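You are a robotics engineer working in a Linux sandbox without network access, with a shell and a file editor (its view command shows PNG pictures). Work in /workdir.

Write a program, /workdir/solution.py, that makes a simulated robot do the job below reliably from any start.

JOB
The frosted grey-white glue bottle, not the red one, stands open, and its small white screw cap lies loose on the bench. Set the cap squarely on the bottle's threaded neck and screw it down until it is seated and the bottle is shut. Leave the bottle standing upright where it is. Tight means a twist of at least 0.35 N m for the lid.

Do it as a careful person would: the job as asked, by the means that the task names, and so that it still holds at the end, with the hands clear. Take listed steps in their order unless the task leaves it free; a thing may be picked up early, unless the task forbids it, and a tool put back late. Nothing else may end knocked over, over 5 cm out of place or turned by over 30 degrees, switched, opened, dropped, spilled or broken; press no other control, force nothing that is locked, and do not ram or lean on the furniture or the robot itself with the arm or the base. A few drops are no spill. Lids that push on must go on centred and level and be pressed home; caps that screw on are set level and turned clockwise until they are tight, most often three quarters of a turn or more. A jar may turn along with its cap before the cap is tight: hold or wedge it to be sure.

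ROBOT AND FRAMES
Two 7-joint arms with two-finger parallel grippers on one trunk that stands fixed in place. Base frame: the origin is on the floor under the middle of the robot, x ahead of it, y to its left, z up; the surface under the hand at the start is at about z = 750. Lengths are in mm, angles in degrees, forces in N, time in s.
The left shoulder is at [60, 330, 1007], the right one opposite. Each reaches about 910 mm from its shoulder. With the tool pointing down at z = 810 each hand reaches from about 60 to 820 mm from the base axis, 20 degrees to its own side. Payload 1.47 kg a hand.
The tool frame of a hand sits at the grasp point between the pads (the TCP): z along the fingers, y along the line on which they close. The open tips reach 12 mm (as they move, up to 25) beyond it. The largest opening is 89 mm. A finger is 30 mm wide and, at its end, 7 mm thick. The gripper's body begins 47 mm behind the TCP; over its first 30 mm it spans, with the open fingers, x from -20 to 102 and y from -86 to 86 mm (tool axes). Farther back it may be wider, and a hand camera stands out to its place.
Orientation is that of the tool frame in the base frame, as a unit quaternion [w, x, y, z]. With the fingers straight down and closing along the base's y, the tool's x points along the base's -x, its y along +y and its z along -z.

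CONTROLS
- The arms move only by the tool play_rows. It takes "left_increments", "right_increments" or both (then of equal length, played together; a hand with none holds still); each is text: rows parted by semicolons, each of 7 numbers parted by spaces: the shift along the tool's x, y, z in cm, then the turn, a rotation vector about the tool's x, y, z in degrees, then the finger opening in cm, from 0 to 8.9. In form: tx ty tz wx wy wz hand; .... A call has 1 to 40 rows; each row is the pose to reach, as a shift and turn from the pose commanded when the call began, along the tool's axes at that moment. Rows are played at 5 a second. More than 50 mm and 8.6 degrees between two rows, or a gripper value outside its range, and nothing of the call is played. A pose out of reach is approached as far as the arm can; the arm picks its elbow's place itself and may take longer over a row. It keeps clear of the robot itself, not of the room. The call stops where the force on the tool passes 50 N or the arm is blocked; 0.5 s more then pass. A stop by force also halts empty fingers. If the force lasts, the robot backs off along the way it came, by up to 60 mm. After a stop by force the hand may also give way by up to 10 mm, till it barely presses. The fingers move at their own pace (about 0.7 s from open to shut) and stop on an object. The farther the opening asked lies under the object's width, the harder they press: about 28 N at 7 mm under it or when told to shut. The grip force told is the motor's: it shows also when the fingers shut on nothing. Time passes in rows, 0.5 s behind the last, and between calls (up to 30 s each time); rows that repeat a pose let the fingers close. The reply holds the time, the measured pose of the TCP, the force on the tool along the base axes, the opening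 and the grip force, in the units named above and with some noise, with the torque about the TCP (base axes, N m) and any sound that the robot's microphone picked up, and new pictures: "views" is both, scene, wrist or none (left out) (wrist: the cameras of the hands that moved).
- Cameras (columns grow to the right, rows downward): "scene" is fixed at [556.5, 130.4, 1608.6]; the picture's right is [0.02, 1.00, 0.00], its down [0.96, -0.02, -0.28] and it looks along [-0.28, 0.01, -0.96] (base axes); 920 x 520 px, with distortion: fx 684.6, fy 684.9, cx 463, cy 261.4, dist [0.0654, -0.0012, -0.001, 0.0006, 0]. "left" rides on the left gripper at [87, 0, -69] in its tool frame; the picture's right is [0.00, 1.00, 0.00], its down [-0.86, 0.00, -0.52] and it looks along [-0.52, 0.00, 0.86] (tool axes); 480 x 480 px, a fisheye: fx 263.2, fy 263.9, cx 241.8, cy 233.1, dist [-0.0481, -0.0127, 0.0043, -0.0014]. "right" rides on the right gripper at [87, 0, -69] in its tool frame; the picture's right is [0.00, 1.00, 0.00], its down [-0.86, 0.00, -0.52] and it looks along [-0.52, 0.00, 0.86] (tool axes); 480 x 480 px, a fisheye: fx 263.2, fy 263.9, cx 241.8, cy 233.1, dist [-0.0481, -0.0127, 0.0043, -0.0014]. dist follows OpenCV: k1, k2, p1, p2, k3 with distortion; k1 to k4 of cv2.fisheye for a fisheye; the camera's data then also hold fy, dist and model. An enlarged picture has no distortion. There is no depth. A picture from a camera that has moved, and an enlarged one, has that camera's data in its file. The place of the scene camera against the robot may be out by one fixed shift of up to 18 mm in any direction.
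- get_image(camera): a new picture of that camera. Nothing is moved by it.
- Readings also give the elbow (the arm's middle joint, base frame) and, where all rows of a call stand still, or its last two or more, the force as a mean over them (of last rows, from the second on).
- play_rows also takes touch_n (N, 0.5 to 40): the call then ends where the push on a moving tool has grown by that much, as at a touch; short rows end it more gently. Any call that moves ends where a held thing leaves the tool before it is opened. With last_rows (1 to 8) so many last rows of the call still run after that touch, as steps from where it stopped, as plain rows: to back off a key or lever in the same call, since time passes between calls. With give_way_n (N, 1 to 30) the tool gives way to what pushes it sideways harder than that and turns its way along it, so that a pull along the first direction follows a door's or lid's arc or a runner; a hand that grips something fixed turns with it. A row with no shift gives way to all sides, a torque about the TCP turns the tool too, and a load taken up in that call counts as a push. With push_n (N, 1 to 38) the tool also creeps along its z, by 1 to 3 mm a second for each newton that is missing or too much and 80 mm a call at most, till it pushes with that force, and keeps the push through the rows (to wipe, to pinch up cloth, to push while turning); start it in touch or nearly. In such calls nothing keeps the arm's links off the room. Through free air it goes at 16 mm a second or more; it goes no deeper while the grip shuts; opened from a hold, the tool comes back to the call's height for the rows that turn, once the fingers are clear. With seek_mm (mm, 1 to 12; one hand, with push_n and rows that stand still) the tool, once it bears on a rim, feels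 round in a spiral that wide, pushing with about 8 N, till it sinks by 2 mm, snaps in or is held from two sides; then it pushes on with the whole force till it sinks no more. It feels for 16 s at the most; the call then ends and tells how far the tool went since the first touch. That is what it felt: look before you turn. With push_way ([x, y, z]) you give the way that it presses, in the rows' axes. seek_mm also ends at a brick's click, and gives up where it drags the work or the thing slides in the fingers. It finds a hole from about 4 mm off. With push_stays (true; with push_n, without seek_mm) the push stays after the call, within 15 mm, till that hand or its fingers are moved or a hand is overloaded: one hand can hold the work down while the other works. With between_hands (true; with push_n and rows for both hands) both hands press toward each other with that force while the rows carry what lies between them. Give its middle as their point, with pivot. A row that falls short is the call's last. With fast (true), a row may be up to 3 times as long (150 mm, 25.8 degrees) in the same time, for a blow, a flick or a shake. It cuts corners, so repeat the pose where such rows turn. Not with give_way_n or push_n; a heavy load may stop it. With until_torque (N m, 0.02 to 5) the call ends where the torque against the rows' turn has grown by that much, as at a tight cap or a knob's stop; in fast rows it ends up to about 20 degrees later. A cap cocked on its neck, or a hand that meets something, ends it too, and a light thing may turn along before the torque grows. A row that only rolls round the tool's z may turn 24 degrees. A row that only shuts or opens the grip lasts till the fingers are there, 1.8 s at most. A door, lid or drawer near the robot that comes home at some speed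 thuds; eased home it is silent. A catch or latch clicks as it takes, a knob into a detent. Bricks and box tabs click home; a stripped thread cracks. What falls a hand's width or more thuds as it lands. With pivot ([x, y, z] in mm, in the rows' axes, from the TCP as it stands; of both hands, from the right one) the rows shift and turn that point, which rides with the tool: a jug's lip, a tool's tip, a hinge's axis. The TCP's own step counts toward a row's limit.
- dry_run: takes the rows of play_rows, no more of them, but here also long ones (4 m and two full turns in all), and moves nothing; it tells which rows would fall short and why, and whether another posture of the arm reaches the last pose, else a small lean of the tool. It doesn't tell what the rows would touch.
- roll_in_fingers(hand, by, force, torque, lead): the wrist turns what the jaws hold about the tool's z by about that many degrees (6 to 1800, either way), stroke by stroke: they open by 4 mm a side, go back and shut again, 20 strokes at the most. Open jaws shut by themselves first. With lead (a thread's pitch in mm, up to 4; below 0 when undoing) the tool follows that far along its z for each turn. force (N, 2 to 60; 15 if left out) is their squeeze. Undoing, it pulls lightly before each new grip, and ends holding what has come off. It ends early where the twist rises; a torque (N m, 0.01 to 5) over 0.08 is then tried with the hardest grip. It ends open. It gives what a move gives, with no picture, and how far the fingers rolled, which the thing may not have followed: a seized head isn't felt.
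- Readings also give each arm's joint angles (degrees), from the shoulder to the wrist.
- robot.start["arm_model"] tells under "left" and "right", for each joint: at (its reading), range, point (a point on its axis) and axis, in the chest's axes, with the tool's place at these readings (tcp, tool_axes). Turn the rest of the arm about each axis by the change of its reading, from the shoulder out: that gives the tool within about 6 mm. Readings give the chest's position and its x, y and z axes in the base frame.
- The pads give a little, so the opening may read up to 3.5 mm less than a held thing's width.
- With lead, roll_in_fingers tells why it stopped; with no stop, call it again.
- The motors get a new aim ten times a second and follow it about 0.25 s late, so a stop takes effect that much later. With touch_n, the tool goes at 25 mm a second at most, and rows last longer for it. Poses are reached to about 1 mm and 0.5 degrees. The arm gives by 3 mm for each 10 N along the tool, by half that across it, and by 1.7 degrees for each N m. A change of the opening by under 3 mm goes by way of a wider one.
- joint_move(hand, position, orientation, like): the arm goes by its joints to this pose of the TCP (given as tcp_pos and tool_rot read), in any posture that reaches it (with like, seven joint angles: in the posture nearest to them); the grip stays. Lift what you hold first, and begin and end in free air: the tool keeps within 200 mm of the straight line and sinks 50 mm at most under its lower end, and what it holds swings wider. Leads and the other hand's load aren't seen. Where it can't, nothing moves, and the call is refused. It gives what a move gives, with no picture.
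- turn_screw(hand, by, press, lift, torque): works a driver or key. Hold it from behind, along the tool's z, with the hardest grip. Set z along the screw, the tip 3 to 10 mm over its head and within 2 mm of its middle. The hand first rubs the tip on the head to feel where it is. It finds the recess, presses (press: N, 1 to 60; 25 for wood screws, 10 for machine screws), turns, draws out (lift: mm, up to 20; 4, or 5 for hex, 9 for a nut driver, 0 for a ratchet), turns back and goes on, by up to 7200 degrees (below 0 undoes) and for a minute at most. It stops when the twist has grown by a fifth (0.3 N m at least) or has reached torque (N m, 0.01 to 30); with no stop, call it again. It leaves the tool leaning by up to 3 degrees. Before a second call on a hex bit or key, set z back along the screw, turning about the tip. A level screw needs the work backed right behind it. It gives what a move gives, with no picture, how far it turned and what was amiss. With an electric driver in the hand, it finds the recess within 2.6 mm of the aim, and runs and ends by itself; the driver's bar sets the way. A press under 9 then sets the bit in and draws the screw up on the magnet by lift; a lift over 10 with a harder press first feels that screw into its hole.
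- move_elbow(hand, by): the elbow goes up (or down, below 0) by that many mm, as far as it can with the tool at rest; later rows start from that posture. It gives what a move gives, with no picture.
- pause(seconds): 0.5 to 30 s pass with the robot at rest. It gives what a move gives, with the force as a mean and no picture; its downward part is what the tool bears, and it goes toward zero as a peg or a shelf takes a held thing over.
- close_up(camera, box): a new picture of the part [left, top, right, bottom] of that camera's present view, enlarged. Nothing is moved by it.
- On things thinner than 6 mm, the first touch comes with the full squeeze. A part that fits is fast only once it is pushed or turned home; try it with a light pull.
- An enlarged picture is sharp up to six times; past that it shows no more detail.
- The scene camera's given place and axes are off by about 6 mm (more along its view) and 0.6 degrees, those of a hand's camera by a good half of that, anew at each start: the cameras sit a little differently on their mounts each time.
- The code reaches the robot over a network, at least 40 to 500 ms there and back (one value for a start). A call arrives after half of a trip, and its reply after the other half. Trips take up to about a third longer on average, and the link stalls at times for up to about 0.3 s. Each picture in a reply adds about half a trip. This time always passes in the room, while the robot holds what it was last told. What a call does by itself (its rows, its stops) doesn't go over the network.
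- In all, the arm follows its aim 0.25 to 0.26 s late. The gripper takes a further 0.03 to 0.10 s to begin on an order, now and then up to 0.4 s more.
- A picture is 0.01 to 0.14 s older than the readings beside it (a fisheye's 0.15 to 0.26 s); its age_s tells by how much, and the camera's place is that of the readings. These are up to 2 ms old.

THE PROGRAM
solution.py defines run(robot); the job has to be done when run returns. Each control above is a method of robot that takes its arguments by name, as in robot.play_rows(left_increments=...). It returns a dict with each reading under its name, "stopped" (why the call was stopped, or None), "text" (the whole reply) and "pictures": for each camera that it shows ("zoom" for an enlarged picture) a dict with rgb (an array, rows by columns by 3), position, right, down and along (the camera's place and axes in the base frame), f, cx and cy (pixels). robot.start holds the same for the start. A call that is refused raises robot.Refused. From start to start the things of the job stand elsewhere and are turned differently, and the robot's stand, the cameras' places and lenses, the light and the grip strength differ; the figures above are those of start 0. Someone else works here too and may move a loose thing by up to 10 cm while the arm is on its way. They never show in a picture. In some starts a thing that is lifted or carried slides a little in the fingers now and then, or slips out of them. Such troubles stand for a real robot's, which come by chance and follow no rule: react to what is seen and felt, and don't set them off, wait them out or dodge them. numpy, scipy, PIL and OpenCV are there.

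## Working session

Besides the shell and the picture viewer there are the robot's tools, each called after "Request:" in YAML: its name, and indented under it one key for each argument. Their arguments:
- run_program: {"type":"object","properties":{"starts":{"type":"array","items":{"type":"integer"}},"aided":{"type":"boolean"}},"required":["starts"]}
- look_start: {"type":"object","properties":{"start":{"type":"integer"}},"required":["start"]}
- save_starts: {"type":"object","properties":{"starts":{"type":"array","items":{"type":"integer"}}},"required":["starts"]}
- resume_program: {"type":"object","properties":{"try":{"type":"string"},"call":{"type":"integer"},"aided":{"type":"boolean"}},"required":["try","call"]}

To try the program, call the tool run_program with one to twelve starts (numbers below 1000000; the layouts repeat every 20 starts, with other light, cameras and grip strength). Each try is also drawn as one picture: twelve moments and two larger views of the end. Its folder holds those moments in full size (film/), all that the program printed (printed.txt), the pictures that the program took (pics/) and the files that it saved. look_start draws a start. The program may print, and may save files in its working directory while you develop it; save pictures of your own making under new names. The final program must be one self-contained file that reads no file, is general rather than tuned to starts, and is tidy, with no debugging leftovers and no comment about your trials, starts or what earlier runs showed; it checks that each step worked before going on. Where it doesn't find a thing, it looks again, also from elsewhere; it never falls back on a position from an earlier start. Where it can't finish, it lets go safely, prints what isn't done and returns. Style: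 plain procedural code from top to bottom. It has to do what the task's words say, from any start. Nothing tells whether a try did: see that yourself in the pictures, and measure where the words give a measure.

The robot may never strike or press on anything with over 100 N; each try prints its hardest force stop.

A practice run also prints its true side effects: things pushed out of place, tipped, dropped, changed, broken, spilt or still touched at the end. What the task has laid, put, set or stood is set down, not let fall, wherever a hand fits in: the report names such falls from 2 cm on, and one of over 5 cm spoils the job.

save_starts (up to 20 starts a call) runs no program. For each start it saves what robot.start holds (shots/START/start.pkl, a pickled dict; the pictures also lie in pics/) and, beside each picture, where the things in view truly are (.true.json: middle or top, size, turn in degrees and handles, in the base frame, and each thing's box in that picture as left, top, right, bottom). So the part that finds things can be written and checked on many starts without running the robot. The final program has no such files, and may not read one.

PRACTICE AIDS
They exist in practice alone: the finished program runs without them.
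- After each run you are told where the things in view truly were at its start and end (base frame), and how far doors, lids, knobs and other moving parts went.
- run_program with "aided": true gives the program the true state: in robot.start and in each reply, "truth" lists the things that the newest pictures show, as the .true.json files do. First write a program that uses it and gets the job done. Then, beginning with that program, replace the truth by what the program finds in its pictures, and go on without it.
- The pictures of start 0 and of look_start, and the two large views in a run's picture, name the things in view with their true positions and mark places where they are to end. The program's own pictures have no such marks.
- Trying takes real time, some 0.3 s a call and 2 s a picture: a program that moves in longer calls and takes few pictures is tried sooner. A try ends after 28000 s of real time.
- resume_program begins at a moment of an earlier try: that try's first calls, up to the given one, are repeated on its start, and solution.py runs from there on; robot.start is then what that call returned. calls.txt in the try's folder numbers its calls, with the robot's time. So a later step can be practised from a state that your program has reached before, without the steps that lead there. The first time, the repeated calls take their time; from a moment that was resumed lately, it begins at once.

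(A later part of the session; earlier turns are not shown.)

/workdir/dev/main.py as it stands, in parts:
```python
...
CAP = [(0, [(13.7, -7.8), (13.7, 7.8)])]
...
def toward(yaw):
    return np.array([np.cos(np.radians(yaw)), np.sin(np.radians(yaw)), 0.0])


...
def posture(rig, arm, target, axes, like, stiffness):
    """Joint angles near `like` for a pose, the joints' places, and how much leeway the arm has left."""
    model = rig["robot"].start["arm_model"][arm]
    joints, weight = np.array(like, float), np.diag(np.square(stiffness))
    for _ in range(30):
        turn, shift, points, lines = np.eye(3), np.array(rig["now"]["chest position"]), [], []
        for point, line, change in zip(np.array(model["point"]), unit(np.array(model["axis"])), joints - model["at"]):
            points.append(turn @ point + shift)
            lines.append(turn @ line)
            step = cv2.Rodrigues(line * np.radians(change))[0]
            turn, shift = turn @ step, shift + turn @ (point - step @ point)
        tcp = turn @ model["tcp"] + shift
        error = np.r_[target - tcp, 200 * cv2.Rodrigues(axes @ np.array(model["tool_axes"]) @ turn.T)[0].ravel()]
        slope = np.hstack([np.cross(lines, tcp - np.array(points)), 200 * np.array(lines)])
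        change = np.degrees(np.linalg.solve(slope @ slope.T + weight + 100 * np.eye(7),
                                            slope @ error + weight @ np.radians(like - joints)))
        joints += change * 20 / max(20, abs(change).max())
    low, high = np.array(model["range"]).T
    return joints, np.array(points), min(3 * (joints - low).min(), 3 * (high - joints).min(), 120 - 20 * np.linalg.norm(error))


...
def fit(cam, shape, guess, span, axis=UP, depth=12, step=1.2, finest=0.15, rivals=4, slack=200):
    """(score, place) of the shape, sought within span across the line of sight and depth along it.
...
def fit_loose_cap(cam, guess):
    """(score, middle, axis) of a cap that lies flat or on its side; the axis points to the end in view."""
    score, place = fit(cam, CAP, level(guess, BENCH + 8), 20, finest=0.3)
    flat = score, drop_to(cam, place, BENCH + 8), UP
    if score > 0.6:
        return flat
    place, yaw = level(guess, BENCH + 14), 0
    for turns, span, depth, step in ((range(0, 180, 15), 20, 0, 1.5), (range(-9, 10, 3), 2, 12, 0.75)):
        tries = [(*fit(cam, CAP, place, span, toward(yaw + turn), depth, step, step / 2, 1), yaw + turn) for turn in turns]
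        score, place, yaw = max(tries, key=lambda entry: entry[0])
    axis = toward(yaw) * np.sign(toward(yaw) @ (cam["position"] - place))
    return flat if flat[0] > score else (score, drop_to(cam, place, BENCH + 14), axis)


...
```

```bash
cd /workdir; cat dev/main.py | sed -n 331,800p
```

```text
        half = ends.mean(0)
        return (glide(rig, arm, half[:3], *half[3:], pace, **options)
                or glide(rig, arm, target, yaw, lean, pace, **options))
    axes = pose(rig["now"], arm)[1]
    share = np.minimum(np.arange(1, count + 3) / count, 1)[:, None]
    path = ends[0] + change * share ** 2 * (3 - 2 * share)
    turns = [Rotation.from_matrix(axes.T @ attitude(*point[3:])).as_rotvec(degrees=True) for point in path]
    return play(rig, arm, np.hstack([(path[:, :3] - place) @ axes, turns]), **options)


def move(rig, arm, target, yaw, lean=0, within=3.0, **options):
    for _ in range(3):
        stopped = glide(rig, arm, target, yaw, lean, **options)
        require(not stopped, stopped)
        miss = np.linalg.norm(pose(rig["now"], arm)[0] - target)
        if miss < within:
            break
    require(miss < 3, f"the {arm} hand does not reach its place")


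def roll(rig, arm, angle, rate, **options):
    """Turn the hand clockwise about its own axis, by rate in each row."""
    count = int(np.ceil(abs(angle) / rate))
    return play(rig, arm, [[0, 0, 0, 0, 0, angle * min(row / count, 1)] for row in range(1, count + 3)], **options)


def swing(rig, arm, target, yaw, lean, joints):
    x, y, z, w = Rotation.from_matrix(attitude(yaw, lean)).as_quat().tolist()
    rig["now"] = rig["robot"].joint_move(hand=arm, position=[float(value) for value in target],
                                         orientation=[w, x, y, z], like=[float(value) for value in joints])
    require(not rig["now"]["stopped"], rig["now"]["stopped"])


def park(rig, arm):
    swing(rig, arm, [300, 360 * SIDE[arm], 1080], -150 * SIDE[arm], 0, [28, -51, -20, 135, -15, 94, -136])


def look(rig, arm, point, radius):
    """An enlarged picture of the point from the hand's camera."""
    start = rig["robot"].start
    (start_place, start_axes), (place, axes) = pose(start, arm), pose(rig["now"], arm)
    cam = start["pictures"][arm]
    point = start_place + start_axes @ axes.T @ (point - place)
    half = np.clip(cam["f"] * radius / np.linalg.norm(point - cam["position"]), 40, 90)
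    middle = np.clip(project(cam, point), half, len(cam["rgb"]) - half)
    box = [int(value) for value in (*(middle - half), *(middle + half))]
    return rig["robot"].close_up(camera=arm, box=box)["pictures"]["zoom"]


def carries_cap(rig, arm):
    return rig["load"][arm] is not None and rig["now"][arm + "_finger_gap"] > 10


def draw_back(rig, arm):
    """Let go of anything but the carried cap, and lift the hand clear."""
    place, yaw, lean = stance(rig, arm)
    holder = lean > HOLD_LEAN - 10
    if rig["gap"][arm] == SHUT and not carries_cap(rig, arm):
        fingers(rig, arm, WIDE if holder else AJAR)
    if place[2] < TRAVEL - 5:
        if holder:
            glide(rig, arm, place - 90 * toward(yaw), yaw, lean, pace=25)
            place = place - 150 * toward(yaw)
        glide(rig, arm, level(place, TRAVEL + 50 * holder), yaw, lean)


# ---- Finding the bottle and the cap

def watchers(cams, point):
    """The arms whose cameras look down on the point steeply enough, the nearer one first."""
    distances = sorted((apart(point, cam["position"]), arm) for arm, cam in zip(SIDE, cams))
    return [arm for distance, arm in distances if distance < 400]


def find_bottle(rig, cams):
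    """The middle of the open bottle's mouth, confirmed in an enlarged picture, or None."""
    guesses = [entry for cam in cams for entry in peaks(*scan(cam, BODY + NECK, MOUTH, 3), 40, 3)]
    for _, guess in sorted(guesses, key=lambda entry: -entry[0]):
        for arm in watchers(cams, guess):
            cam = look(rig, arm, guess - 25 * UP, 65)
            score, place = fit(cam, NECK, guess, 18, finest=0.3)
            if score > MATCH and not is_red(cam, place):
                return drop_to(cam, place, MOUTH)
    return None


def find_cap(rig, cams, bottle):
    """The loose cap's middle and axis, confirmed in an enlarged picture, or None."""
    for guess in cap_candidates(cams, bottle):
        for arm in watchers(cams, guess):
            score, place, axis = fit_loose_cap(look(rig, arm, guess, 45), guess)
            if score > MATCH + 0.12 and apart(place, bottle) > 30:
                return place, axis
    return None


def survey(rig):
    """Look over the bench, from one place after another, for the bottle and for the cap unless it is in hand."""
    for x, y, yaw in np.roll(LOOKOUTS, -rig["setbacks"], 0):
        for arm in sorted(SIDE, key=lambda arm: SIDE[arm] * pose(rig["now"], arm)[0][1]):
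            swing(rig, arm, [x, y * SIDE[arm], 1060], yaw * SIDE[arm], 0, UPRIGHT_JOINTS)
        cams = [rig["robot"].get_image(camera=arm)["pictures"][arm] for arm in SIDE]
        bottle = find_bottle(rig, cams)
        if bottle is None:
            continue
        if any(carries_cap(rig, arm) for arm in SIDE):
            return bottle, None, free_room(cams, bottle, None)
        cap = find_cap(rig, cams, bottle)
        if cap is not None:
            return bottle, cap, free_room(cams, bottle, cap[0])
    raise LookupError("the open glue bottle is not to be seen" if bottle is None else "the loose cap is not to be seen")


def opposite_looks(rig, arm, point, yaw):
    """Two pictures from above with the hand turned half round between them: the camera's error cancels."""
    middle = bearing(arm, point)
    first = np.clip((yaw - middle) % 180, 35, 145)
    for turn in (first - 180, first):
        move(rig, arm, level(point, TRAVEL), middle + turn)
        yield look(rig, arm, point, 42)


def locate(rig, arm, shape, guess, complaint):
    places = []
    for cam in opposite_looks(rig, arm, guess, bearing(arm, guess) + 90):
        score, place = fit(cam, shape, guess, 22)
        require(score > MATCH, complaint)
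        places.append(drop_to(cam, place, guess[2]))
    require(apart(*places) < 32, complaint)
    return np.mean(places, 0)


def inspect_cap(rig, arm, guess, axis, bottle):
    """The loose cap's middle and the way its opening faces."""
    places, axes, bores = [], [], []
    for cam in opposite_looks(rig, arm, guess, heading(bottle - guess) + 90 if axis[2] else heading(axis)):
        score, place, axis = fit_loose_cap(cam, guess)
        require(score > MATCH, "the cap is no longer where it was")
        places.append(place)
        axes.append(axis)
        bores.append(fit(cam, BORE, place, 1.2, axis, depth=0, step=0.4, finest=0.4)[0])
    require(apart(*places) < 28 and abs(axes[0] @ axes[1]) > 0.95, "the cap has moved")
    if axis[2]:
        return np.mean(places, 0), UP if np.mean(bores) > MATCH else -UP
    return np.mean(places, 0), unit(axes[0] - axes[1]) * np.sign(bores[0] - bores[1])


def see(rig, arm, shape, guess, complaint, span=12, least=MATCH, **options):
    """Where the hand's camera sees a thing that is expected at the guess."""
    score, place = fit(look(rig, arm, guess - 5 * UP, 22 + span), shape, guess, span, **options)
    require(score > least, complaint)
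    return place


# ---- Handling the loose cap

def plan_pick(rig, arm, cap, opening, bottle):
    """How to take the cap: yaw, lean, its middle in the tool frame, and the lean for laying it down.

    An upright cap with room around it is taken from straight above and is ready to go on. Any
    other is taken with the hand leaning, and laid down again on open bench; where it lies the
    wrong way up, the opposite lean then tips it over by a quarter turn.
    """
    yaws = bearing(arm, cap) + np.arange(-150, 151, 15)
    if opening[2] < 0:
        options = [(0, yaw, 0, (0, 0, PINCH), None) for yaw in yaws]
        options += [(22, yaw, -30, (2, 0, 24.5), -30) for yaw in yaws]
    elif opening[2] > 0:
        options = [(0, yaw, -36, (4, 0, 24.5), 58) for yaw in yaws]
    else:
        options = [(0, heading(-opening), -30, (0, 0, 20), 50)]
        options += [(22, heading(-opening) + turn, -30, (0, 0, 20), -30) for turn in (90, 180, 270)]
    rated = []
    for detour, yaw, lean, grip, lay in options:
        axes, turn = attitude(yaw, lean), wrap(yaw - bearing(arm, cap))
        place = cap - axes @ grip
        like = [*UPRIGHT_JOINTS[:6], SIDE[arm] * turn]
        leeway, gap = posture(rig, arm, place, axes, like, [1, 1, 6, 1, 1, 1, 1])[2], clearance(place, axes, bottle)
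        if leeway > 20 and gap > 0:
            rating = min(gap, 30) + 2 * min(gap, 8) + min(leeway, 60) / 10 - abs(turn) / 40 - detour
            rated.append((rating, yaw, lean, grip, lay))
    require(rated, "the hand cannot get at the cap")
    return max(rated, key=lambda entry: entry[0])[1:]


def take_cap(rig, arm, cap, yaw, lean=0, grip=(0, 0, PINCH), lay=None, axis=UP):
    """Come down on the cap, with a last look on the way, and grip it."""
    place = cap - attitude(yaw, lean) @ grip
    fingers(rig, arm, AJAR)
    move(rig, arm, level(place, TRAVEL), yaw, lean)
    move(rig, arm, place + 40 * UP, yaw, lean, within=1, touch_n=5)
    see(rig, arm, CAP, cap, "the cap is no longer under the hand", axis=axis)
    move(rig, arm, place, yaw, lean, within=1, touch_n=5)
    require(13 < fingers(rig, arm, SHUT) < 30, "the fingers have missed the cap")
    rig["load"][arm] = {"grip": grip, "lay": lay, "origin": (place, yaw, lean)}


def plan_lay(rig, arm, bottle, room):
    """The hand's place, yaw and lean that put the cap on open bench, near the middle between the arms."""
    load, reach = rig["load"][arm], apart(MAP, shoulder(arm))
    rating = np.minimum(room, 150) - 0.3 * apart(MAP, (bottle[0], 0)) - abs(reach - np.clip(reach, 400, 560))
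    spot = MAP.reshape(-1, 3)[rating.argmax()] + 6 * UP
    yaw, lean = bearing(arm, spot), load["lay"] or 0
    if lean:
        yaw = max((yaw - 70, yaw + 70), key=lambda yaw: apart(spot - 150 * attitude(yaw, lean)[:, 2], bottle))
    place = spot - attitude(yaw, lean) @ load["grip"]
    require(clearance(place, attitude(yaw, lean), bottle) > 15, "there is no room to lay the cap down")
    return place, yaw, lean


def let_go(rig, arm):
    """Take the weight of the hand off the cap, open and rise."""
    place, yaw, lean = stance(rig, arm)
    glide(rig, arm, place + 0.5 * UP, yaw, lean)
    fingers(rig, arm, AJAR)
    draw_back(rig, arm)


def lay_cap_down(rig, arm, place, yaw, lean):
    move(rig, arm, level(place, TRAVEL), yaw, lean)
    move(rig, arm, place + 20 * UP, yaw, lean)
    require(glide(rig, arm, place - 25 * UP, yaw, lean, pace=3, touch_n=2), "the cap has not met the bench")
    let_go(rig, arm)


# ---- Holding the bottle

def plan_hold(rig, arm, bottle):
    """The heading for a grip from the side that leaves the arm most leeway, and the joints to begin with."""
    rated = []
    for like, slants in (([50, 45, -35, 120, 120, 95, -140], (35, 45, 55, 65)),
                         ([-5, 58, 48, 112, 40, 65, -140], (65, 75, 85, 95))):
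        for slant in slants:
            yaw = bearing(arm, bottle) - SIDE[arm] * slant
            joints, stiffness, margins = like, [1, 6, 6, 1, 12, 6, 22], []
            for back, rise in ((0, 0), (110, 0), (130, 95), (150, 190)):
                place = level(bottle, WAIST + rise) - back * toward(yaw)
                joints, points, leeway = posture(rig, arm, place, attitude(yaw, HOLD_LEAN), joints, stiffness)
                stiffness = [5] * 7
                upper_arm, forearm, wrist = np.linspace(points[0], points[3], 9), np.linspace(points[3], points[4], 9), points[4]
                margins += [leeway, apart(upper_arm, (-110, 0)).min() - 100, apart(forearm, bottle).min() - 130,
                            2 * (wrist[2] - BENCH - 100), max(560, bottle[0] + 100) - wrist[0],
                            340 - 2 * joints[3], 2 * abs(joints[5])]
            rated.append((min(margins), yaw, joints))
    return max(rated, key=lambda entry: entry[0])[1:]


def hold_bottle(rig, arm, bottle, yaw, joints):
    """Come at the bottle from the side, making sure at each stage that it is still there, and grip it."""
    waist, way = level(bottle, WAIST), toward(yaw)
    fingers(rig, arm, WIDE)
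    swing(rig, arm, waist - 150 * way + 190 * UP, yaw, HOLD_LEAN, joints)
    for back in (110, 50, 6):
        see(rig, arm, NECK, bottle, "the bottle is no longer where it was")
        move(rig, arm, waist - back * way, yaw, HOLD_LEAN, within=1)
    require(49 < fingers(rig, arm, SHUT) < 58, "the fingers have missed the bottle")


# ---- Capping

def set_cap(rig, arm, bottle, neck, yaw):
    """Line the carried cap up with the neck, as the holder's camera sees both, lower it and let go."""
    def offset():
        require(carries_cap(rig, arm), "the cap has slipped out of the fingers")
        expected = neck + pose(rig["now"], arm)[0] - PINCH * UP - bottle
        return see(rig, OTHER[arm], CAP, expected, "the cap does not show between the fingers",
                   span=18, least=0.3, depth=20, step=0.9, slack=16) - neck

    move(rig, arm, level(bottle, TRAVEL), yaw)
    move(rig, arm, bottle + (PINCH + 23) * UP, yaw, within=1)
    for _ in range(5):
        error = offset() - 13 * UP
        if np.hypot(*error[:2]) < 0.6 and abs(error[2]) < 2:
            break
        move(rig, arm, pose(rig["now"], arm)[0] - np.clip(error, -12, 12), yaw, within=0.6, touch_n=4)
    glide(rig, arm, pose(rig["now"], arm)[0] - 19 * UP, yaw, pace=2, touch_n=3)
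    rest = offset()
    if rest[2] > 4.5:
        play(rig, arm, np.zeros((4, 6)), push_n=5, seek_mm=5)
        rest = offset()
    require(np.hypot(*rest[:2]) < 5 and rest[2] < 4.5, "the cap has not gone onto the neck")
    let_go(rig, arm)


def twist(rig, arm):
    """The torque on the cap, as both wrists feel it."""
    return (rig["now"][arm + "_wrist_torque"][2] - rig["now"][OTHER[arm] + "_wrist_torque"][2]) / 2


def wrist_angle(rig, arm):
    """How far the wrist is wound anticlockwise from the middle of its range."""
    return SIDE[arm] * rig["now"][arm + "_joint angles"][6]


def screw_cap(rig, arm, cap, run_in):
    """One stroke of the wrist, quick over the free run of the thread; the twist that it ends with."""
    take_cap(rig, arm, cap, stance(rig, arm)[1] + 150 - wrist_angle(rig, arm))
    rig["load"][arm] = None
    snug = run_in and roll(rig, arm, 220, 10, push_n=4, until_torque=0.2)
    while not snug and wrist_angle(rig, arm) > -135:
        snug = roll(rig, arm, min(80, 145 + wrist_angle(rig, arm)), 2.5, push_n=4, until_torque=0.2)
    torque = 0
    for _ in range(12):
        if not snug or torque > TIGHT or wrist_angle(rig, arm) < -168:
            break
        stopped = roll(rig, arm, 3, 3)
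        require(not stopped, stopped)
        torque = twist(rig, arm)
    draw_back(rig, arm)
    return torque


def unscrew_cap(rig, arm, cap, yaw):
    """Turn a cap that binds back off its thread, and leave it resting on the neck."""
    take_cap(rig, arm, cap, yaw)
    rig["load"][arm] = None
    rig["now"] = rig["robot"].roll_in_fingers(hand=arm, by=-360, force=30, lead=-4)
    draw_back(rig, arm)


def cap_bottle(rig, arm, bottle, yaw):
    """With the bottle held, put the cap on and screw it home; each step goes by how the cap is seen to sit."""
    holder, torque = OTHER[arm], 0
    neck = see(rig, holder, NECK, bottle, "the neck does not show")
    for attempt in range(10):
        if carries_cap(rig, arm) and attempt >= 3:
            rig["load"][arm]["lay"] = 0
            raise RuntimeError("the cap needs a fresh grip")
        if not carries_cap(rig, arm):
            cam = look(rig, holder, neck, 34)
            require(fit(cam, NECK, neck, 2, depth=3)[0] < 0.5, "the cap has fallen")
            seat = fit(cam, CAP, neck + 2 * UP, 12, slack=4)[1] - neck
            if torque > TIGHT - 0.08 and seat[2] < SEATED + 1.3:
                return
        try:
            if carries_cap(rig, arm):
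                set_cap(rig, arm, bottle, neck, yaw)
                continue
            cap = locate(rig, arm, CAP, bottle + seat, "the cap does not show on the neck")
            binds, torque = torque > TIGHT, 0
            if binds:
                unscrew_cap(rig, arm, cap, yaw)
            elif seat[2] < SUNK + 2:
                torque = screw_cap(rig, arm, level(cap, min(cap[2], MOUTH + SUNK)), run_in=seat[2] > SUNK - 1.3)
            else:
                take_cap(rig, arm, cap, yaw)
                draw_back(rig, arm)
        except RuntimeError as trouble:
            print("Trying again:", trouble)
            draw_back(rig, arm)
    raise LookupError("the cap is not screwed down tight")


def work(rig):
    """One go at the job; False where it has only moved the cap to a better place or turned it over."""
    bottle, cap, room = survey(rig)
    capper = "left" if bottle[1] > 0 else "right"
    holder = OTHER[capper]
    if cap is None:
        arm = capper if carries_cap(rig, capper) else holder
    else:
        arm = capper if apart(cap[0], shoulder(capper)) < 675 else holder
    park(rig, OTHER[arm])
    if arm == capper:
        bottle = locate(rig, arm, NECK, bottle, "the bottle is no longer where it was")
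    if cap is not None:
        place, opening = inspect_cap(rig, arm, *cap, bottle)
        take_cap(rig, arm, place, *plan_pick(rig, arm, place, opening, bottle), opening)
        draw_back(rig, arm)
    require(carries_cap(rig, arm), "the cap has slipped out of the fingers")
    if arm != capper or rig["load"][arm]["lay"] is not None:
        lay_cap_down(rig, arm, *plan_lay(rig, arm, bottle, room))
        return False

    yaw, joints = plan_hold(rig, holder, bottle)
    cap_yaw = min((yaw, yaw + 180), key=lambda angle: abs(wrap(angle - bearing(capper, bottle))))
    beyond = ((MAP - bottle) @ toward(yaw) > 40) & (apart(MAP, bottle) < 130)
    move(rig, capper, level(MAP[beyond][room[beyond].argmax()], TRAVEL), cap_yaw)
    hold_bottle(rig, holder, bottle, yaw, joints)
    cap_bottle(rig, capper, bottle, cap_yaw)
    glide(rig, capper, level(bottle, TRAVEL + 70), stance(rig, capper)[1])
    draw_back(rig, holder)
    cap = bottle + SEATED * UP
    if fit(look(rig, holder, cap, 40), CAP, cap, 15)[0] < MATCH:
        raise LookupError("the cap was screwed tight, but the bottle does not show upright in its place")
    return True


def clear_hands(rig):
    for arm in sorted(SIDE, key=lambda arm: stance(rig, arm)[2]):
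        draw_back(rig, arm)


def run(robot):
    rig = {"robot": robot, "now": robot.start, "gap": dict.fromkeys(SIDE, WIDE), "load": dict.fromkeys(SIDE),
           "setbacks": 0}
    undone = "the cap is not on the bottle"
    for _ in range(12):
        try:
            if work(rig):
                return
        except (RuntimeError, robot.Refused) as trouble:
            print("Starting over:", trouble)
            rig["setbacks"] += 1
        except LookupError as trouble:
            undone = trouble
            break
        clear_hands(rig)
    print("Not done:", undone)
    clear_hands(rig)
    for arm in SIDE:
        if carries_cap(rig, arm):
            try:
                park(rig, OTHER[arm])
                lay_cap_down(rig, arm, *rig["load"][arm]["origin"])
            except (RuntimeError, robot.Refused) as trouble:
                print("The cap could not be laid back:", trouble)
                draw_back(rig, arm)
```

```bash
cd /workdir; cat dev/tr.sh; cat dev/wrap.py; ls runs | tail -20; dev/tr.sh 018_start44 | head -80
```

```text
#!/bin/bash
# short trace
for d in "$@"; do echo "## $d"; grep -E "===|!!|find_cap|find_bottle|inspect_cap|plan_pick|plan_lay|screw_cap|unscrew|-> stopped|seek" /workdir/runs/$d/trace.txt | grep -v " roll " | sed -E 's/stopped in row [0-9]+ \((left|right) hand\): //; s/ (left|right) \[[^>]*->/ \1 ->/; s/find_cap +\[[^>]*->/find_cap ->/; s/ Tz.*//; s/the force on the tool changed by as mu[a-z]*/touch/; s/true g\[[^]]*\]\/0/true/' | cut -c1-170; done

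# ---------- development wrapper
import pickle as _pk, time as _time, traceback as _tb
_LOG=[];_T=[];_S={'t':0,'truth':None,'n':0}
def _f(x):
    if isinstance(x,np.ndarray): return str(np.round(x,1).tolist()) if x.size<8 else 'arr'
    if isinstance(x,(float,np.floating)): return f'{x:.2f}'
    if isinstance(x,(tuple,list)): return '('+','.join(_f(v) for v in x)+')' if len(x)<9 else 'list'
    if isinstance(x,dict): return ''
    return str(x)
def _tr():
    out=''
    for t in _S['truth'] or []:
        if t['name']=='glue bottle' or t['name']=='lid' and not(t['centre'][2]==878 and t['centre'][0]>640): out+=f" {t['name'][0]}{[int(v) for v in t['centre']]}/{t['tilt']}"
    return out
def _trace(name):
    g=globals()[name]
    def h(*a,**k):
        try: r=g(*a,**k)
        except Exception as e:
            _T.append(f"{_S['t']:.0f} #{_S['n']} {name} !! {e}");raise
        rig=a[0];extra=''
        if name in('roll','glide','fingers'):
            n=rig['now'];m=a[1]
            if name=='glide' and not (r or k): return r
            extra=f"{n[m+'_tcp_pos']} F{n[m+'_ft_force']} Tz{n[m+'_wrist_torque'][2]},{n[OTHER[m]+'_wrist_torque'][2]} ff{n[m+'_finger_force']} q{[int(v) for v in n[m+'_joint angles']]}"
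        if name in('see','locate','inspect_cap','find_cap','find_bottle'): extra=f"sc{_f(_S['sc'])} true"+_tr()
        _S['sc']=[] if name in('see','locate','inspect_cap','find_cap','find_bottle') else _S.get('sc',[])
        args=' '.join(_f(v) for v in a if not(isinstance(v,str) and ' ' in v) and not(isinstance(v,list)))
        _T.append(f"{_S['t']:.0f} #{_S['n']} {name} {args} -> {_f(r)[:70]} {extra}");return r
    globals()[name]=h
for _n in 'see locate inspect_cap find_cap find_bottle plan_pick plan_hold roll glide fingers screw_cap plan_lay unscrew_cap'.split(): _trace(_n)
_fit=fit
def fit(cam,shape,guess,span,axis=UP,*a,**k):
    r=_fit(cam,shape,guess,span,axis,*a,**k)
    if not a: _S.setdefault('sc',[]).append(r[0]);cam.setdefault('fits',[]).append((shape,r[1],axis,r[0],guess))
    return r
_flc=fit_loose_cap
def fit_loose_cap(cam,guess):
    r=_flc(cam,guess);_S['sc'][-1]=r[0];cam['fits'][-1]=(CAP,r[1],r[2],r[0],guess);return r
_run=run
def run(robot):
    class P: pass
    p=P();p.start=robot.start;p.Refused=robot.Refused
    def mk(name):
        def g(**k):
            r=getattr(robot,name)(**k);_S['t']=r.get('t',_S['t']);_S['n']+=1
            if 'seek_mm' in k: _T.append(f"{_S['t']:.0f} seek {r['stopped']} {[v for n,v in r.items() if 'went' in n]}")
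            if name in('get_image','close_up'): _S['truth']=r.get('truth');_LOG.append((str(_S['n']),k['camera'],r))
            return r
        return g
    for name in 'play_rows joint_move get_image close_up pause roll_in_fingers dry_run'.split(): setattr(p,name,mk(name))
    try: globals().get('_test',_run)(p)
    finally:
        open('trace.txt','w').write('\n'.join(_T)+'\n');_pk.dump(_LOG,open('log.pkl','wb'))
        print('seek',sum(' seek ' in t for t in _T),[t.split('->')[1].strip() for t in _T if ' screw_cap' in t and '->' in t])
016_start16009
016_start6008
017_start103037
017_start14018
017_start15016
017_start17003
017_start6008
017_start6115
018_start40
018_start41
018_start43
018_start44
018_start48
018_start51
018_start55
018_start56
018_start58
018_start59
018_start64
018_start68
## 018_start44
7 #5 find_bottle  -> [308.6, 194.8, 873.0] sc(0.85) true
7 #6 find_cap -> ([416.3, -73.2, 758.0],[0.0, 0.0, 1.0]) sc(0.79) true
57 #16 inspect_cap  left -> ([419.9, -69.9, 758.0],[-0.0, -0.0, -1.0]) sc(0.78,0.03,0.74,0.02) true
57 #16 plan_pick  left -> (-48.02,0,(0,0,18.50),None) 
82 #25 glide  left -> the held thing left the tool; the comma [357.8, 221.2, 949.7] F[0.1, 1.0, -0.4]
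89 #31 find_bottle  -> [309.7, 195.2, 873.0] sc(0.77) true
89 #32 find_cap -> ([382.5, 101.5, 758.0],[0.0, 0.0, 1.0]) sc(0.85) true
135 #42 inspect_cap  left -> ([386.4, 101.6, 758.0],[-0.0, -0.0, -1.0]) sc(0.80,0.01,0.76,0.01) true
135 #42 plan_pick  left -> (-49.98,0,(0,0,18.50),None) 
186 #71 glide  left -> touch [313.8, 193.7, 889.8] F[-0.2, -1.0, -0.4]
230 #94 screw_cap  left -> 0.51 
```

```bash
cd /workdir; awk 'length>120{print FILENAME": "FNR": "length}' dev/main.py
```

```text
dev/main.py: 120: 127
dev/main.py: 245: 123
dev/main.py: 570: 129
```

```bash
cd /workdir; for d in runs/018_*; do echo -n "$d: "; grep -E " (see|locate) " $d/trace.txt | sed -E 's/.*sc\(([^)]*)\).*/\1/' | tr '\n' ' '; echo; done; cat runs/018_start44/printed.txt; cat runs/018_start40/trace.txt | cut -c1-200
```

```text
runs/018_start40: 0.63,0.69 0.61 0.76 0.63 0.69 0.68 0.62 0.59 0.62 0.54 0.54 0.24,0.62,0.52,0.68 0.58 
runs/018_start41: 0.74,0.81 0.64 0.87 0.72 0.74 0.77 0.57 0.59 0.55 0.52 0.56 0.25,0.65,0.69,0.74 0.64 
runs/018_start43: 0.76,0.73 0.59 0.71 0.57 0.71 0.69 0.64 0.50 0.53 0.56 0.56 0.19,0.59,0.58,0.66 0.65 
runs/018_start44: 0.69,0.78 0.57 0.70,0.76 0.58 0.73 0.69 0.66 0.70 0.46 0.60 0.63 0.60 0.52 0.20,0.67,0.61,0.74 0.59 
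runs/018_start48: 0.70,0.77 0.64 0.76 0.65 0.71 0.71 0.56 0.57 0.55 0.54 0.50 0.20,0.62,0.53,0.66 0.67 
runs/018_start51: 0.72,0.80 0.63 0.65 0.73 0.67 0.67 0.65 0.62 0.62 0.62 0.62 0.60 0.57 0.23,0.68,0.58,0.72 0.60 
runs/018_start55: 0.75,0.74 0.67 0.78 0.63 0.70 0.69 0.69 0.55 0.58 0.21,0.59,0.62,0.69 0.62 
runs/018_start56: 0.74,0.77 0.58 0.71 0.64 0.70 0.70 0.52 0.52 0.52 0.57 0.19,0.65,0.62,0.72 0.63 
runs/018_start58: 0.67,0.73 0.65 0.74 0.61 0.71 0.70 0.64 0.53 0.54 0.21,0.60,0.54,0.70 0.58 
runs/018_start59: 0.69,0.83 0.57 0.87 0.56 0.60 0.79 0.52 0.53 0.54 0.56 0.56 0.21,0.64,0.59,0.72 0.69 
runs/018_start64: 0.72,0.75 0.62 0.70 0.69 0.71 0.72 0.54 0.61 0.60 0.60 0.63 0.58 0.57 0.23,0.65,0.57,0.70 0.58 
runs/018_start68: 0.69,0.76 0.64 0.74 0.59 0.70 0.68 0.60 0.53 0.54 0.55 0.53 0.24,0.58,0.52,0.74 0.63 
Starting over: stopped in row 13 (left hand): the held thing left the tool; the commanded pose is now the measured one
seek 0 ['0.51']
8 #5 find_bottle  -> [490.8, 151.7, 873.0] sc(0.76) true
8 #6 find_cap  [490.8, 151.7, 873.0] -> ([467.9, -20.9, 758.0],[0.0, 0.0, 1.0]) sc(0.75) true
38 #11 locate  left [490.8, 151.7, 873.0] -> [493.2, 156.2, 873.0] sc(0.63,0.69) true
59 #16 inspect_cap  left [467.9, -20.9, 758.0] [0.0, 0.0, 1.0] [493.2, 156.2, 873.0] -> ([470.4, -19.9, 758.0],[-0.0, -0.0, -1.0]) sc(0.76,0.04,0.75,0.02) true
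59 #16 plan_pick  left [470.4, -19.9, 758.0] [-0.0, -0.0, -1.0] [493.2, 156.2, 873.0] -> (-40.45,0,(0,0,18.50),None) 
62 #17 fingers  left 46 -> 45.40 [467.6, -21.1, 950.1] F[0.0, -0.2, -0.5] Tz0.01,-0.03 ff0.1 q[40, 13, 0, 102, 0, 63, 34]
71 #19 glide  left [470.4, -19.9, 816.5] -40.45 0 -> None [471.6, -19.7, 815.9] F[0.8, 0.2, 0.4] Tz-0.04,0.02 ff0.0 q[39, 24, 1, 111, 0, 44, 0]
72 #20 glide  left [470.4, -19.9, 816.5] -40.45 0 -> None [469.9, -21.1, 815.9] F[0.1, -0.1, 0.3] Tz-0.01,-0.01 ff0.1 q[39, 24, 1, 111, 0, 44, 0]
74 #21 glide  left [470.4, -19.9, 816.5] -40.45 0 -> None [469.9, -20.2, 817.2] F[-0.2, -0.6, 0.3] Tz0.0,-0.06 ff0.1 q[39, 24, 1, 111, 0, 44, 0]
74 #22 see  left [470.4, -19.9, 758.0] -> [468.0, -20.8, 764.2] sc(0.61) true
77 #23 glide  left [470.4, -19.9, 776.5] -40.45 0 -> None [471.3, -20.6, 776.9] F[-0.1, -0.1, 0.2] Tz-0.01,0.04 ff0.0 q[39, 28, 1, 111, 0, 39, 0]
78 #24 glide  left [470.4, -19.9, 776.5] -40.45 0 -> None [470.4, -19.5, 777.1] F[0.2, 0.9, -0.2] Tz0.01,-0.05 ff0.0 q[39, 28, 1, 112, -1, 39, 1]
80 #25 fingers  left 0 -> 26.90 [470.4, -19.5, 777.1] F[0.1, -0.3, 1.1] Tz-0.01,0.02 ff27.7 q[39, 28, 1, 112, -1, 39, 1]
82 #26 plan_hold  right [493.2, 156.2, 873.0] -> (93.30,[63.3, 21.6, -55.3, 122.6, 101.4, 92.1, -133.7]) 
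88 #28 fingers  right 89 -> 88.90 [300.0, -359.9, 1079.9] F[0.1, -0.6, 0.4] Tz0.0,0.02 ff0.0 q[28, -51, -20, 135, -15, 94, -136]
90 #30 see  right [493.2, 156.2, 873.0] -> [490.0, 159.6, 867.1] sc(0.76) true
94 #32 see  right [493.2, 156.2, 873.0] -> [489.6, 160.8, 867.0] sc(0.63) true
99 #36 see  right [493.2, 156.2, 873.0] -> [489.3, 159.4, 867.2] sc(0.69) true
105 #40 fingers  right 0 -> 54.40 [493.0, 150.5, 811.5] F[-0.5, 0.4, 1.0] Tz-0.01,-0.01 ff27.3 q[56, 50, -30, 107, 125, 87, -145]
105 #41 see  right [493.2, 156.2, 873.0] -> [488.8, 159.2, 867.5] sc(0.68) true
109 #44 see  right [489.4, 158.4, 890.5] -> [489.9, 157.8, 890.4] sc(0.62) true
111 #45 glide  left [492.7, 156.9, 904.6] 273.30 0 -> None [492.3, 157.7, 904.1] F[0.1, 0.2, -1.0] Tz-0.01,-0.01 ff28.0 q[26, 3, -4, 123, 0, 53, -65]
113 #46 glide  left [492.7, 156.9, 904.6] 273.30 0 -> None [493.0, 157.2, 904.2] F[-0.5, 0.3, 0.7] Tz-0.03,-0.04 ff28.0 q[26, 3, -4, 123, 0, 52, -64]
113 #47 see  right [488.6, 160.1, 880.2] -> [489.4, 160.8, 879.7] sc(0.59) true
115 #48 glide  left [492.4, 155.6, 905.0] 273.30 0 -> None [492.8, 156.4, 905.4] F[-0.2, 0.0, -0.2] Tz0.03,0.0 ff27.9 q[26, 3, -4, 123, 0, 53, -65]
116 #49 glide  left [492.4, 155.6, 905.0] 273.30 0 -> None [492.3, 155.3, 905.3] F[-1.3, 0.0, -0.4] Tz-0.01,0.01 ff28.0 q[26, 3, -4, 123, 0, 52, -64]
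116 #50 see  right [487.9, 158.2, 881.3] -> [488.5, 158.8, 880.6] sc(0.62) true
119 #51 glide  left [492.3, 155.3, 886.3] 273.30 -> stopped in row 7 (left hand): the force on the tool changed by as much [492.8, 155.4, 900.0] F[0.2, -0.2, 0.3] Tz0.0,-0.01 ff27.9 q[26, 4, -4, 123, 
119 #52 see  right [488.4, 158.3, 876.0] -> [488.8, 158.8, 875.2] sc(0.54) true
123 seek stopped in row 4 (left hand): it sank and bears again, or is held from two sides; the commanded pose is now the measured one [[0.3, 0.6, -9.4]]
123 #54 see  right [489.2, 158.5, 866.5] -> [489.1, 159.0, 865.9] sc(0.54) true
127 #56 fingers  left 46 -> 46.50 [493.9, 155.5, 891.1] F[0.1, -1.2, -0.9] Tz-0.03,0.0 ff0.0 q[26, 5, -4, 124, 0, 51, -65]
140 #62 locate  left [493.9, 155.9, 871.4] -> [493.7, 155.6, 871.4] sc(0.24,0.62,0.52,0.68) true
141 #63 fingers  left 46 -> 46.50 [494.0, 156.8, 950.1] F[-0.4, -0.1, -0.3] Tz0.04,0.04 ff0.2 q[24, 0, -2, 119, 0, 60, 89]
146 #65 glide  left [493.7, 155.6, 929.9] 128.02 0 -> None [494.5, 155.3, 929.6] F[-0.2, -0.5, 0.6] Tz0.02,0.01 ff0.0 q[23, 2, -1, 120, 0, 57, 150]
146 #66 see  left [493.7, 155.6, 871.4] -> [497.1, 156.1, 877.4] sc(0.58) true
149 #67 glide  left [493.7, 155.6, 889.9] 128.02 0 -> None [493.6, 156.7, 891.2] F[0.5, 0.5, 0.4] Tz0.03,0.0 ff0.1 q[23, 4, -1, 124, 0, 50, 149]
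151 #68 glide  left [493.7, 155.6, 889.9] 128.02 0 -> None [493.3, 155.4, 888.9] F[0.9, -0.8, 0.3] Tz-0.01,-0.02 ff0.0 q[23, 5, -1, 124, 0, 50, 149]
152 #69 glide  left [493.7, 155.6, 889.9] 128.02 0 -> None [493.8, 154.9, 890.0] F[-1.0, -0.5, -0.4] Tz0.01,0.0 ff0.0 q[23, 5, -1, 124, 0, 50, 149]
154 #70 fingers  left 0 -> 27.00 [493.9, 155.0, 890.0] F[0.3, 0.5, 0.6] Tz0.02,-0.05 ff27.3 q[23, 5, -1, 124, 0, 50, 149]
159 #71 roll  left 220 10 -> None [494.4, 155.8, 887.6] F[-2.3, 1.7, 4.3] Tz0.0,-0.04 ff28.4 q[12, 5, 9, 124, -1, 50, -69]
162 #72 roll  left 75.80 2.50 -> stopped in row 13 (left hand): the torque grew by the amount asked; th [494.1, 155.6, 887.3] F[-0.5, 0.8, 0.6] Tz-0.03,0.03 ff27.5 q[11, 5, 10, 124, -1, 50, -98]
164 #73 roll  left 3 3 -> None [494.8, 155.1, 887.3] F[-1.0, 0.8, 0.0] Tz0.32,-0.28 ff28.0 q[11, 5, 10, 123, -1, 50, -100]
165 #74 roll  left 3 3 -> None [494.7, 155.2, 887.2] F[-0.4, -0.3, 0.2] Tz0.36,-0.38 ff27.8 q[11, 5, 11, 124, -1, 50, -103]
166 #75 roll  left 3 3 -> None [494.7, 155.3, 887.2] F[-1.0, -0.7, -0.2] Tz0.43,-0.42 ff27.9 q[11, 5, 11, 124, -1, 50, -106]
167 #76 roll  left 3 3 -> None [494.7, 155.4, 887.1] F[-0.1, -0.3, -0.4] Tz0.59,-0.49 ff27.8 q[10, 5, 11, 124, -1, 50, -109]
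168 #77 fingers  left 46 -> 45.40 [494.7, 155.4, 887.2] F[-0.9, 0.2, -0.8] Tz0.04,-0.02 ff0.0 q[10, 5, 11, 124, -1, 50, -110]
170 #78 screw_cap  left [493.7, 155.6, 871.4] -> 0.54 
174 #81 fingers  right 89 -> 88.30 [493.9, 149.7, 811.4] F[-0.5, 0.5, 0.0] Tz0.01,0.0 ff0.1 q[56, 50, -30, 107, 125, 86, -145]
176 #82 glide  right [498.5, 59.8, 811.4] 92.90 82.38 -> None [497.5, 60.6, 811.8] F[0.0, -0.3, -1.0] Tz0.0,0.02 ff0.0 q[51, 48, -35, 115, 118, 95, -149]
```

```bash
cd /workdir; ls runs/018_start44 runs/018_start44/film; cat runs/018_start44/*.json 2>/dev/null | head -50; sed -n 15,40p runs/018_start44/trace.txt | cut -c1-220
```

```text
runs/018_start44:
calls.txt
film
film.png
log.pkl
pics
printed.txt
solution.py
trace.txt

runs/018_start44/film:
00_0s.png
01_23s.png
02_38s.png
03_57s.png
04_70s.png
05_89s.png
06_108s.png
07_135s.png
08_158s.png
09_186s.png
10_214s.png
11_239s.png
89 #31 find_bottle  -> [309.7, 195.2, 873.0] sc(0.77) true
89 #32 find_cap  [309.7, 195.2, 873.0] -> ([382.5, 101.5, 758.0],[0.0, 0.0, 1.0]) sc(0.85) true
116 #37 locate  left [309.7, 195.2, 873.0] -> [313.9, 193.9, 873.0] sc(0.70,0.76) true
135 #42 inspect_cap  left [382.5, 101.5, 758.0] [0.0, 0.0, 1.0] [313.9, 193.9, 873.0] -> ([386.4, 101.6, 758.0],[-0.0, -0.0, -1.0]) sc(0.80,0.01,0.76,0.01) true
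135 #42 plan_pick  left [386.4, 101.6, 758.0] [-0.0, -0.0, -1.0] [313.9, 193.9, 873.0] -> (-49.98,0,(0,0,18.50),None) 
137 #43 fingers  left 46 -> 45.70 [382.4, 101.2, 949.4] F[0.0, 0.5, 0.0] Tz-0.02,-0.01 ff0.0 q[33, -13, 2, 133, 0, 59, 70]
148 #45 glide  left [386.4, 101.6, 816.5] -49.98 0 -> None [386.9, 101.7, 816.9] F[0.6, 0.0, 0.1] Tz0.0,0.01 ff0.1 q[43, 1, -8, 143, 0, 35, -16]
148 #46 see  left [386.4, 101.6, 758.0] -> [385.8, 104.7, 759.9] sc(0.58) true
151 #47 glide  left [386.4, 101.6, 776.5] -49.98 0 -> None [385.9, 101.1, 775.9] F[-0.3, 0.3, 0.3] Tz-0.01,0.03 ff0.0 q[42, 8, -7, 144, 2, 27, -17]
152 #48 fingers  left 0 -> 27.40 [385.8, 100.7, 776.1] F[-0.2, -0.6, -0.3] Tz0.02,0.02 ff27.9 q[43, 8, -7, 144, 1, 27, -16]
155 #49 plan_hold  right [313.9, 193.9, 873.0] -> (119.15,[81.8, 36.2, -71.4, 119.1, 99.3, 118.0, -135.4]) 
159 #51 fingers  right 89 -> 89.00 [300.2, -359.9, 1080.1] F[-0.6, 1.2, 0.0] Tz0.01,-0.04 ff0.1 q[27, -51, -20, 135, -15, 93, -136]
162 #53 see  right [313.9, 193.9, 873.0] -> [316.6, 193.7, 868.5] sc(0.73) true
165 #55 see  right [313.9, 193.9, 873.0] -> [314.8, 196.7, 869.2] sc(0.69) true
167 #57 see  right [313.9, 193.9, 873.0] -> [315.2, 195.6, 869.6] sc(0.66) true
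170 #59 fingers  right 0 -> 53.50 [316.2, 188.9, 812.3] F[-0.6, 0.4, -0.8] Tz-0.04,-0.02 ff28.0 q[79, 53, -43, 114, 118, 104, -147]
170 #60 see  right [313.9, 193.9, 873.0] -> [314.6, 194.8, 870.0] sc(0.70) true
174 #63 see  right [313.9, 194.8, 893.2] -> [313.8, 195.0, 894.1] sc(0.46) true
176 #64 glide  left [314.0, 193.8, 903.6] 299.15 0 -> None [314.3, 194.2, 903.7] F[0.1, 0.5, 0.4] Tz0.02,0.02 ff27.9 q[39, -32, -11, 157, -7, 55, -26]
176 #65 see  right [315.0, 195.1, 882.2] -> [315.5, 195.6, 882.9] sc(0.60) true
178 #66 glide  left [313.4, 193.4, 903.9] 299.15 0 -> None [313.8, 192.9, 903.9] F[-1.0, 1.0, -0.3] Tz0.0,0.0 ff27.7 q[39, -32, -11, 157, -7, 55, -26]
180 #67 glide  left [313.4, 193.4, 903.9] 299.15 0 -> None [312.9, 193.5, 903.9] F[0.8, 0.1, -0.3] Tz0.04,-0.02 ff27.8 q[39, -33, -10, 157, -7, 55, -26]
180 #68 see  right [313.6, 194.4, 882.4] -> [314.0, 194.7, 882.9] sc(0.63) true
182 #69 glide  left [313.6, 193.6, 904.1] 299.15 0 -> None [313.4, 193.5, 904.1] F[0.1, -0.4, -0.7] Tz-0.01,0.01 ff27.3 q[39, -33, -11, 157, -7, 55, -26]
182 #70 see  right [314.1, 194.4, 882.6] -> [314.5, 194.7, 883.1] sc(0.60) true
186 #71 glide  left [313.4, 193.5, 885.1] 299.15 -> stopped in row 12 (left hand): the force on the tool changed by as muc [313.8, 193.7, 889.8] F[-0.2, -1.0, -0.4] Tz-0.04,0.04 ff27.8 q[39, -31, -11, 158, -7, 52, -26]
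```

```bash
cd /workdir/dev; cp main.py main_v2.py; python3 - <<'EOF'
s=open('main.py').read()
def rep(a,b):
    global s
    assert s.count(a)==1,a
    s=s.replace(a,b)
rep("""    return joints, np.array(points), min(3 * (joints - low).min(), 3 * (high - joints).min(), 120 - 20 * np.linalg.norm(error))
""","""    leeway = min(3 * (joints - low).min(), 3 * (high - joints).min(), 120 - 20 * np.linalg.norm(error))
    return joints, np.array(points), leeway
""")
rep("""        tries = [(*fit(cam, CAP, place, span, toward(yaw + turn), depth, step, step / 2, 1), yaw + turn) for turn in turns]
""","""        tries = [(*fit(cam, CAP, place, span, toward(yaw + turn), depth, step, step / 2, 1), yaw + turn)
                 for turn in turns]
""")
rep("""                upper_arm, forearm, wrist = np.linspace(points[0], points[3], 9), np.linspace(points[3], points[4], 9), points[4]
""","""                elbow, wrist = points[3:5]
                upper_arm, forearm = np.linspace(points[0], elbow, 9), np.linspace(elbow, wrist, 9)
""")
open('main.py','w').write(s)
EOF
awk 'length>120{print FILENAME": "FNR": "length}' main.py; python3 - <<'EOF'
import ast,re
s=open('/workdir/dev/main.py').read()
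t=ast.parse(s)
names=[n.name for n in t.body if isinstance(n,ast.FunctionDef)]
for n in t.body:
    if isinstance(n,ast.Assign):
        for x in ast.walk(n.targets[0]):
            if isinstance(x,ast.Name): names.append(x.id)
for n in names:
    c=len(re.findall(r'\b'+n+r'\b',s))
    if c<2: print('unused',n)
# unused locals
for f in ast.walk(t):
    if isinstance(f,ast.FunctionDef):
        st={x.id for x in ast.walk(f) if isinstance(x,ast.Name) and isinstance(x.ctx,ast.Store)}|{a.arg for a in f.args.args}
        ld={x.id for x in ast.walk(f) if isinstance(x,ast.Name) and isinstance(x.ctx,ast.Load)}
        if st-ld-{'_'}: print(f.name,st-ld-{'_'})
EOF
cat main.py wrap.py > ../solution.py
```

```text
(no output)
```

```bash
cd /workdir; cp dev/main.py solution.py; python3 -c "import solution; print('ok')"
```

```text
ok
```

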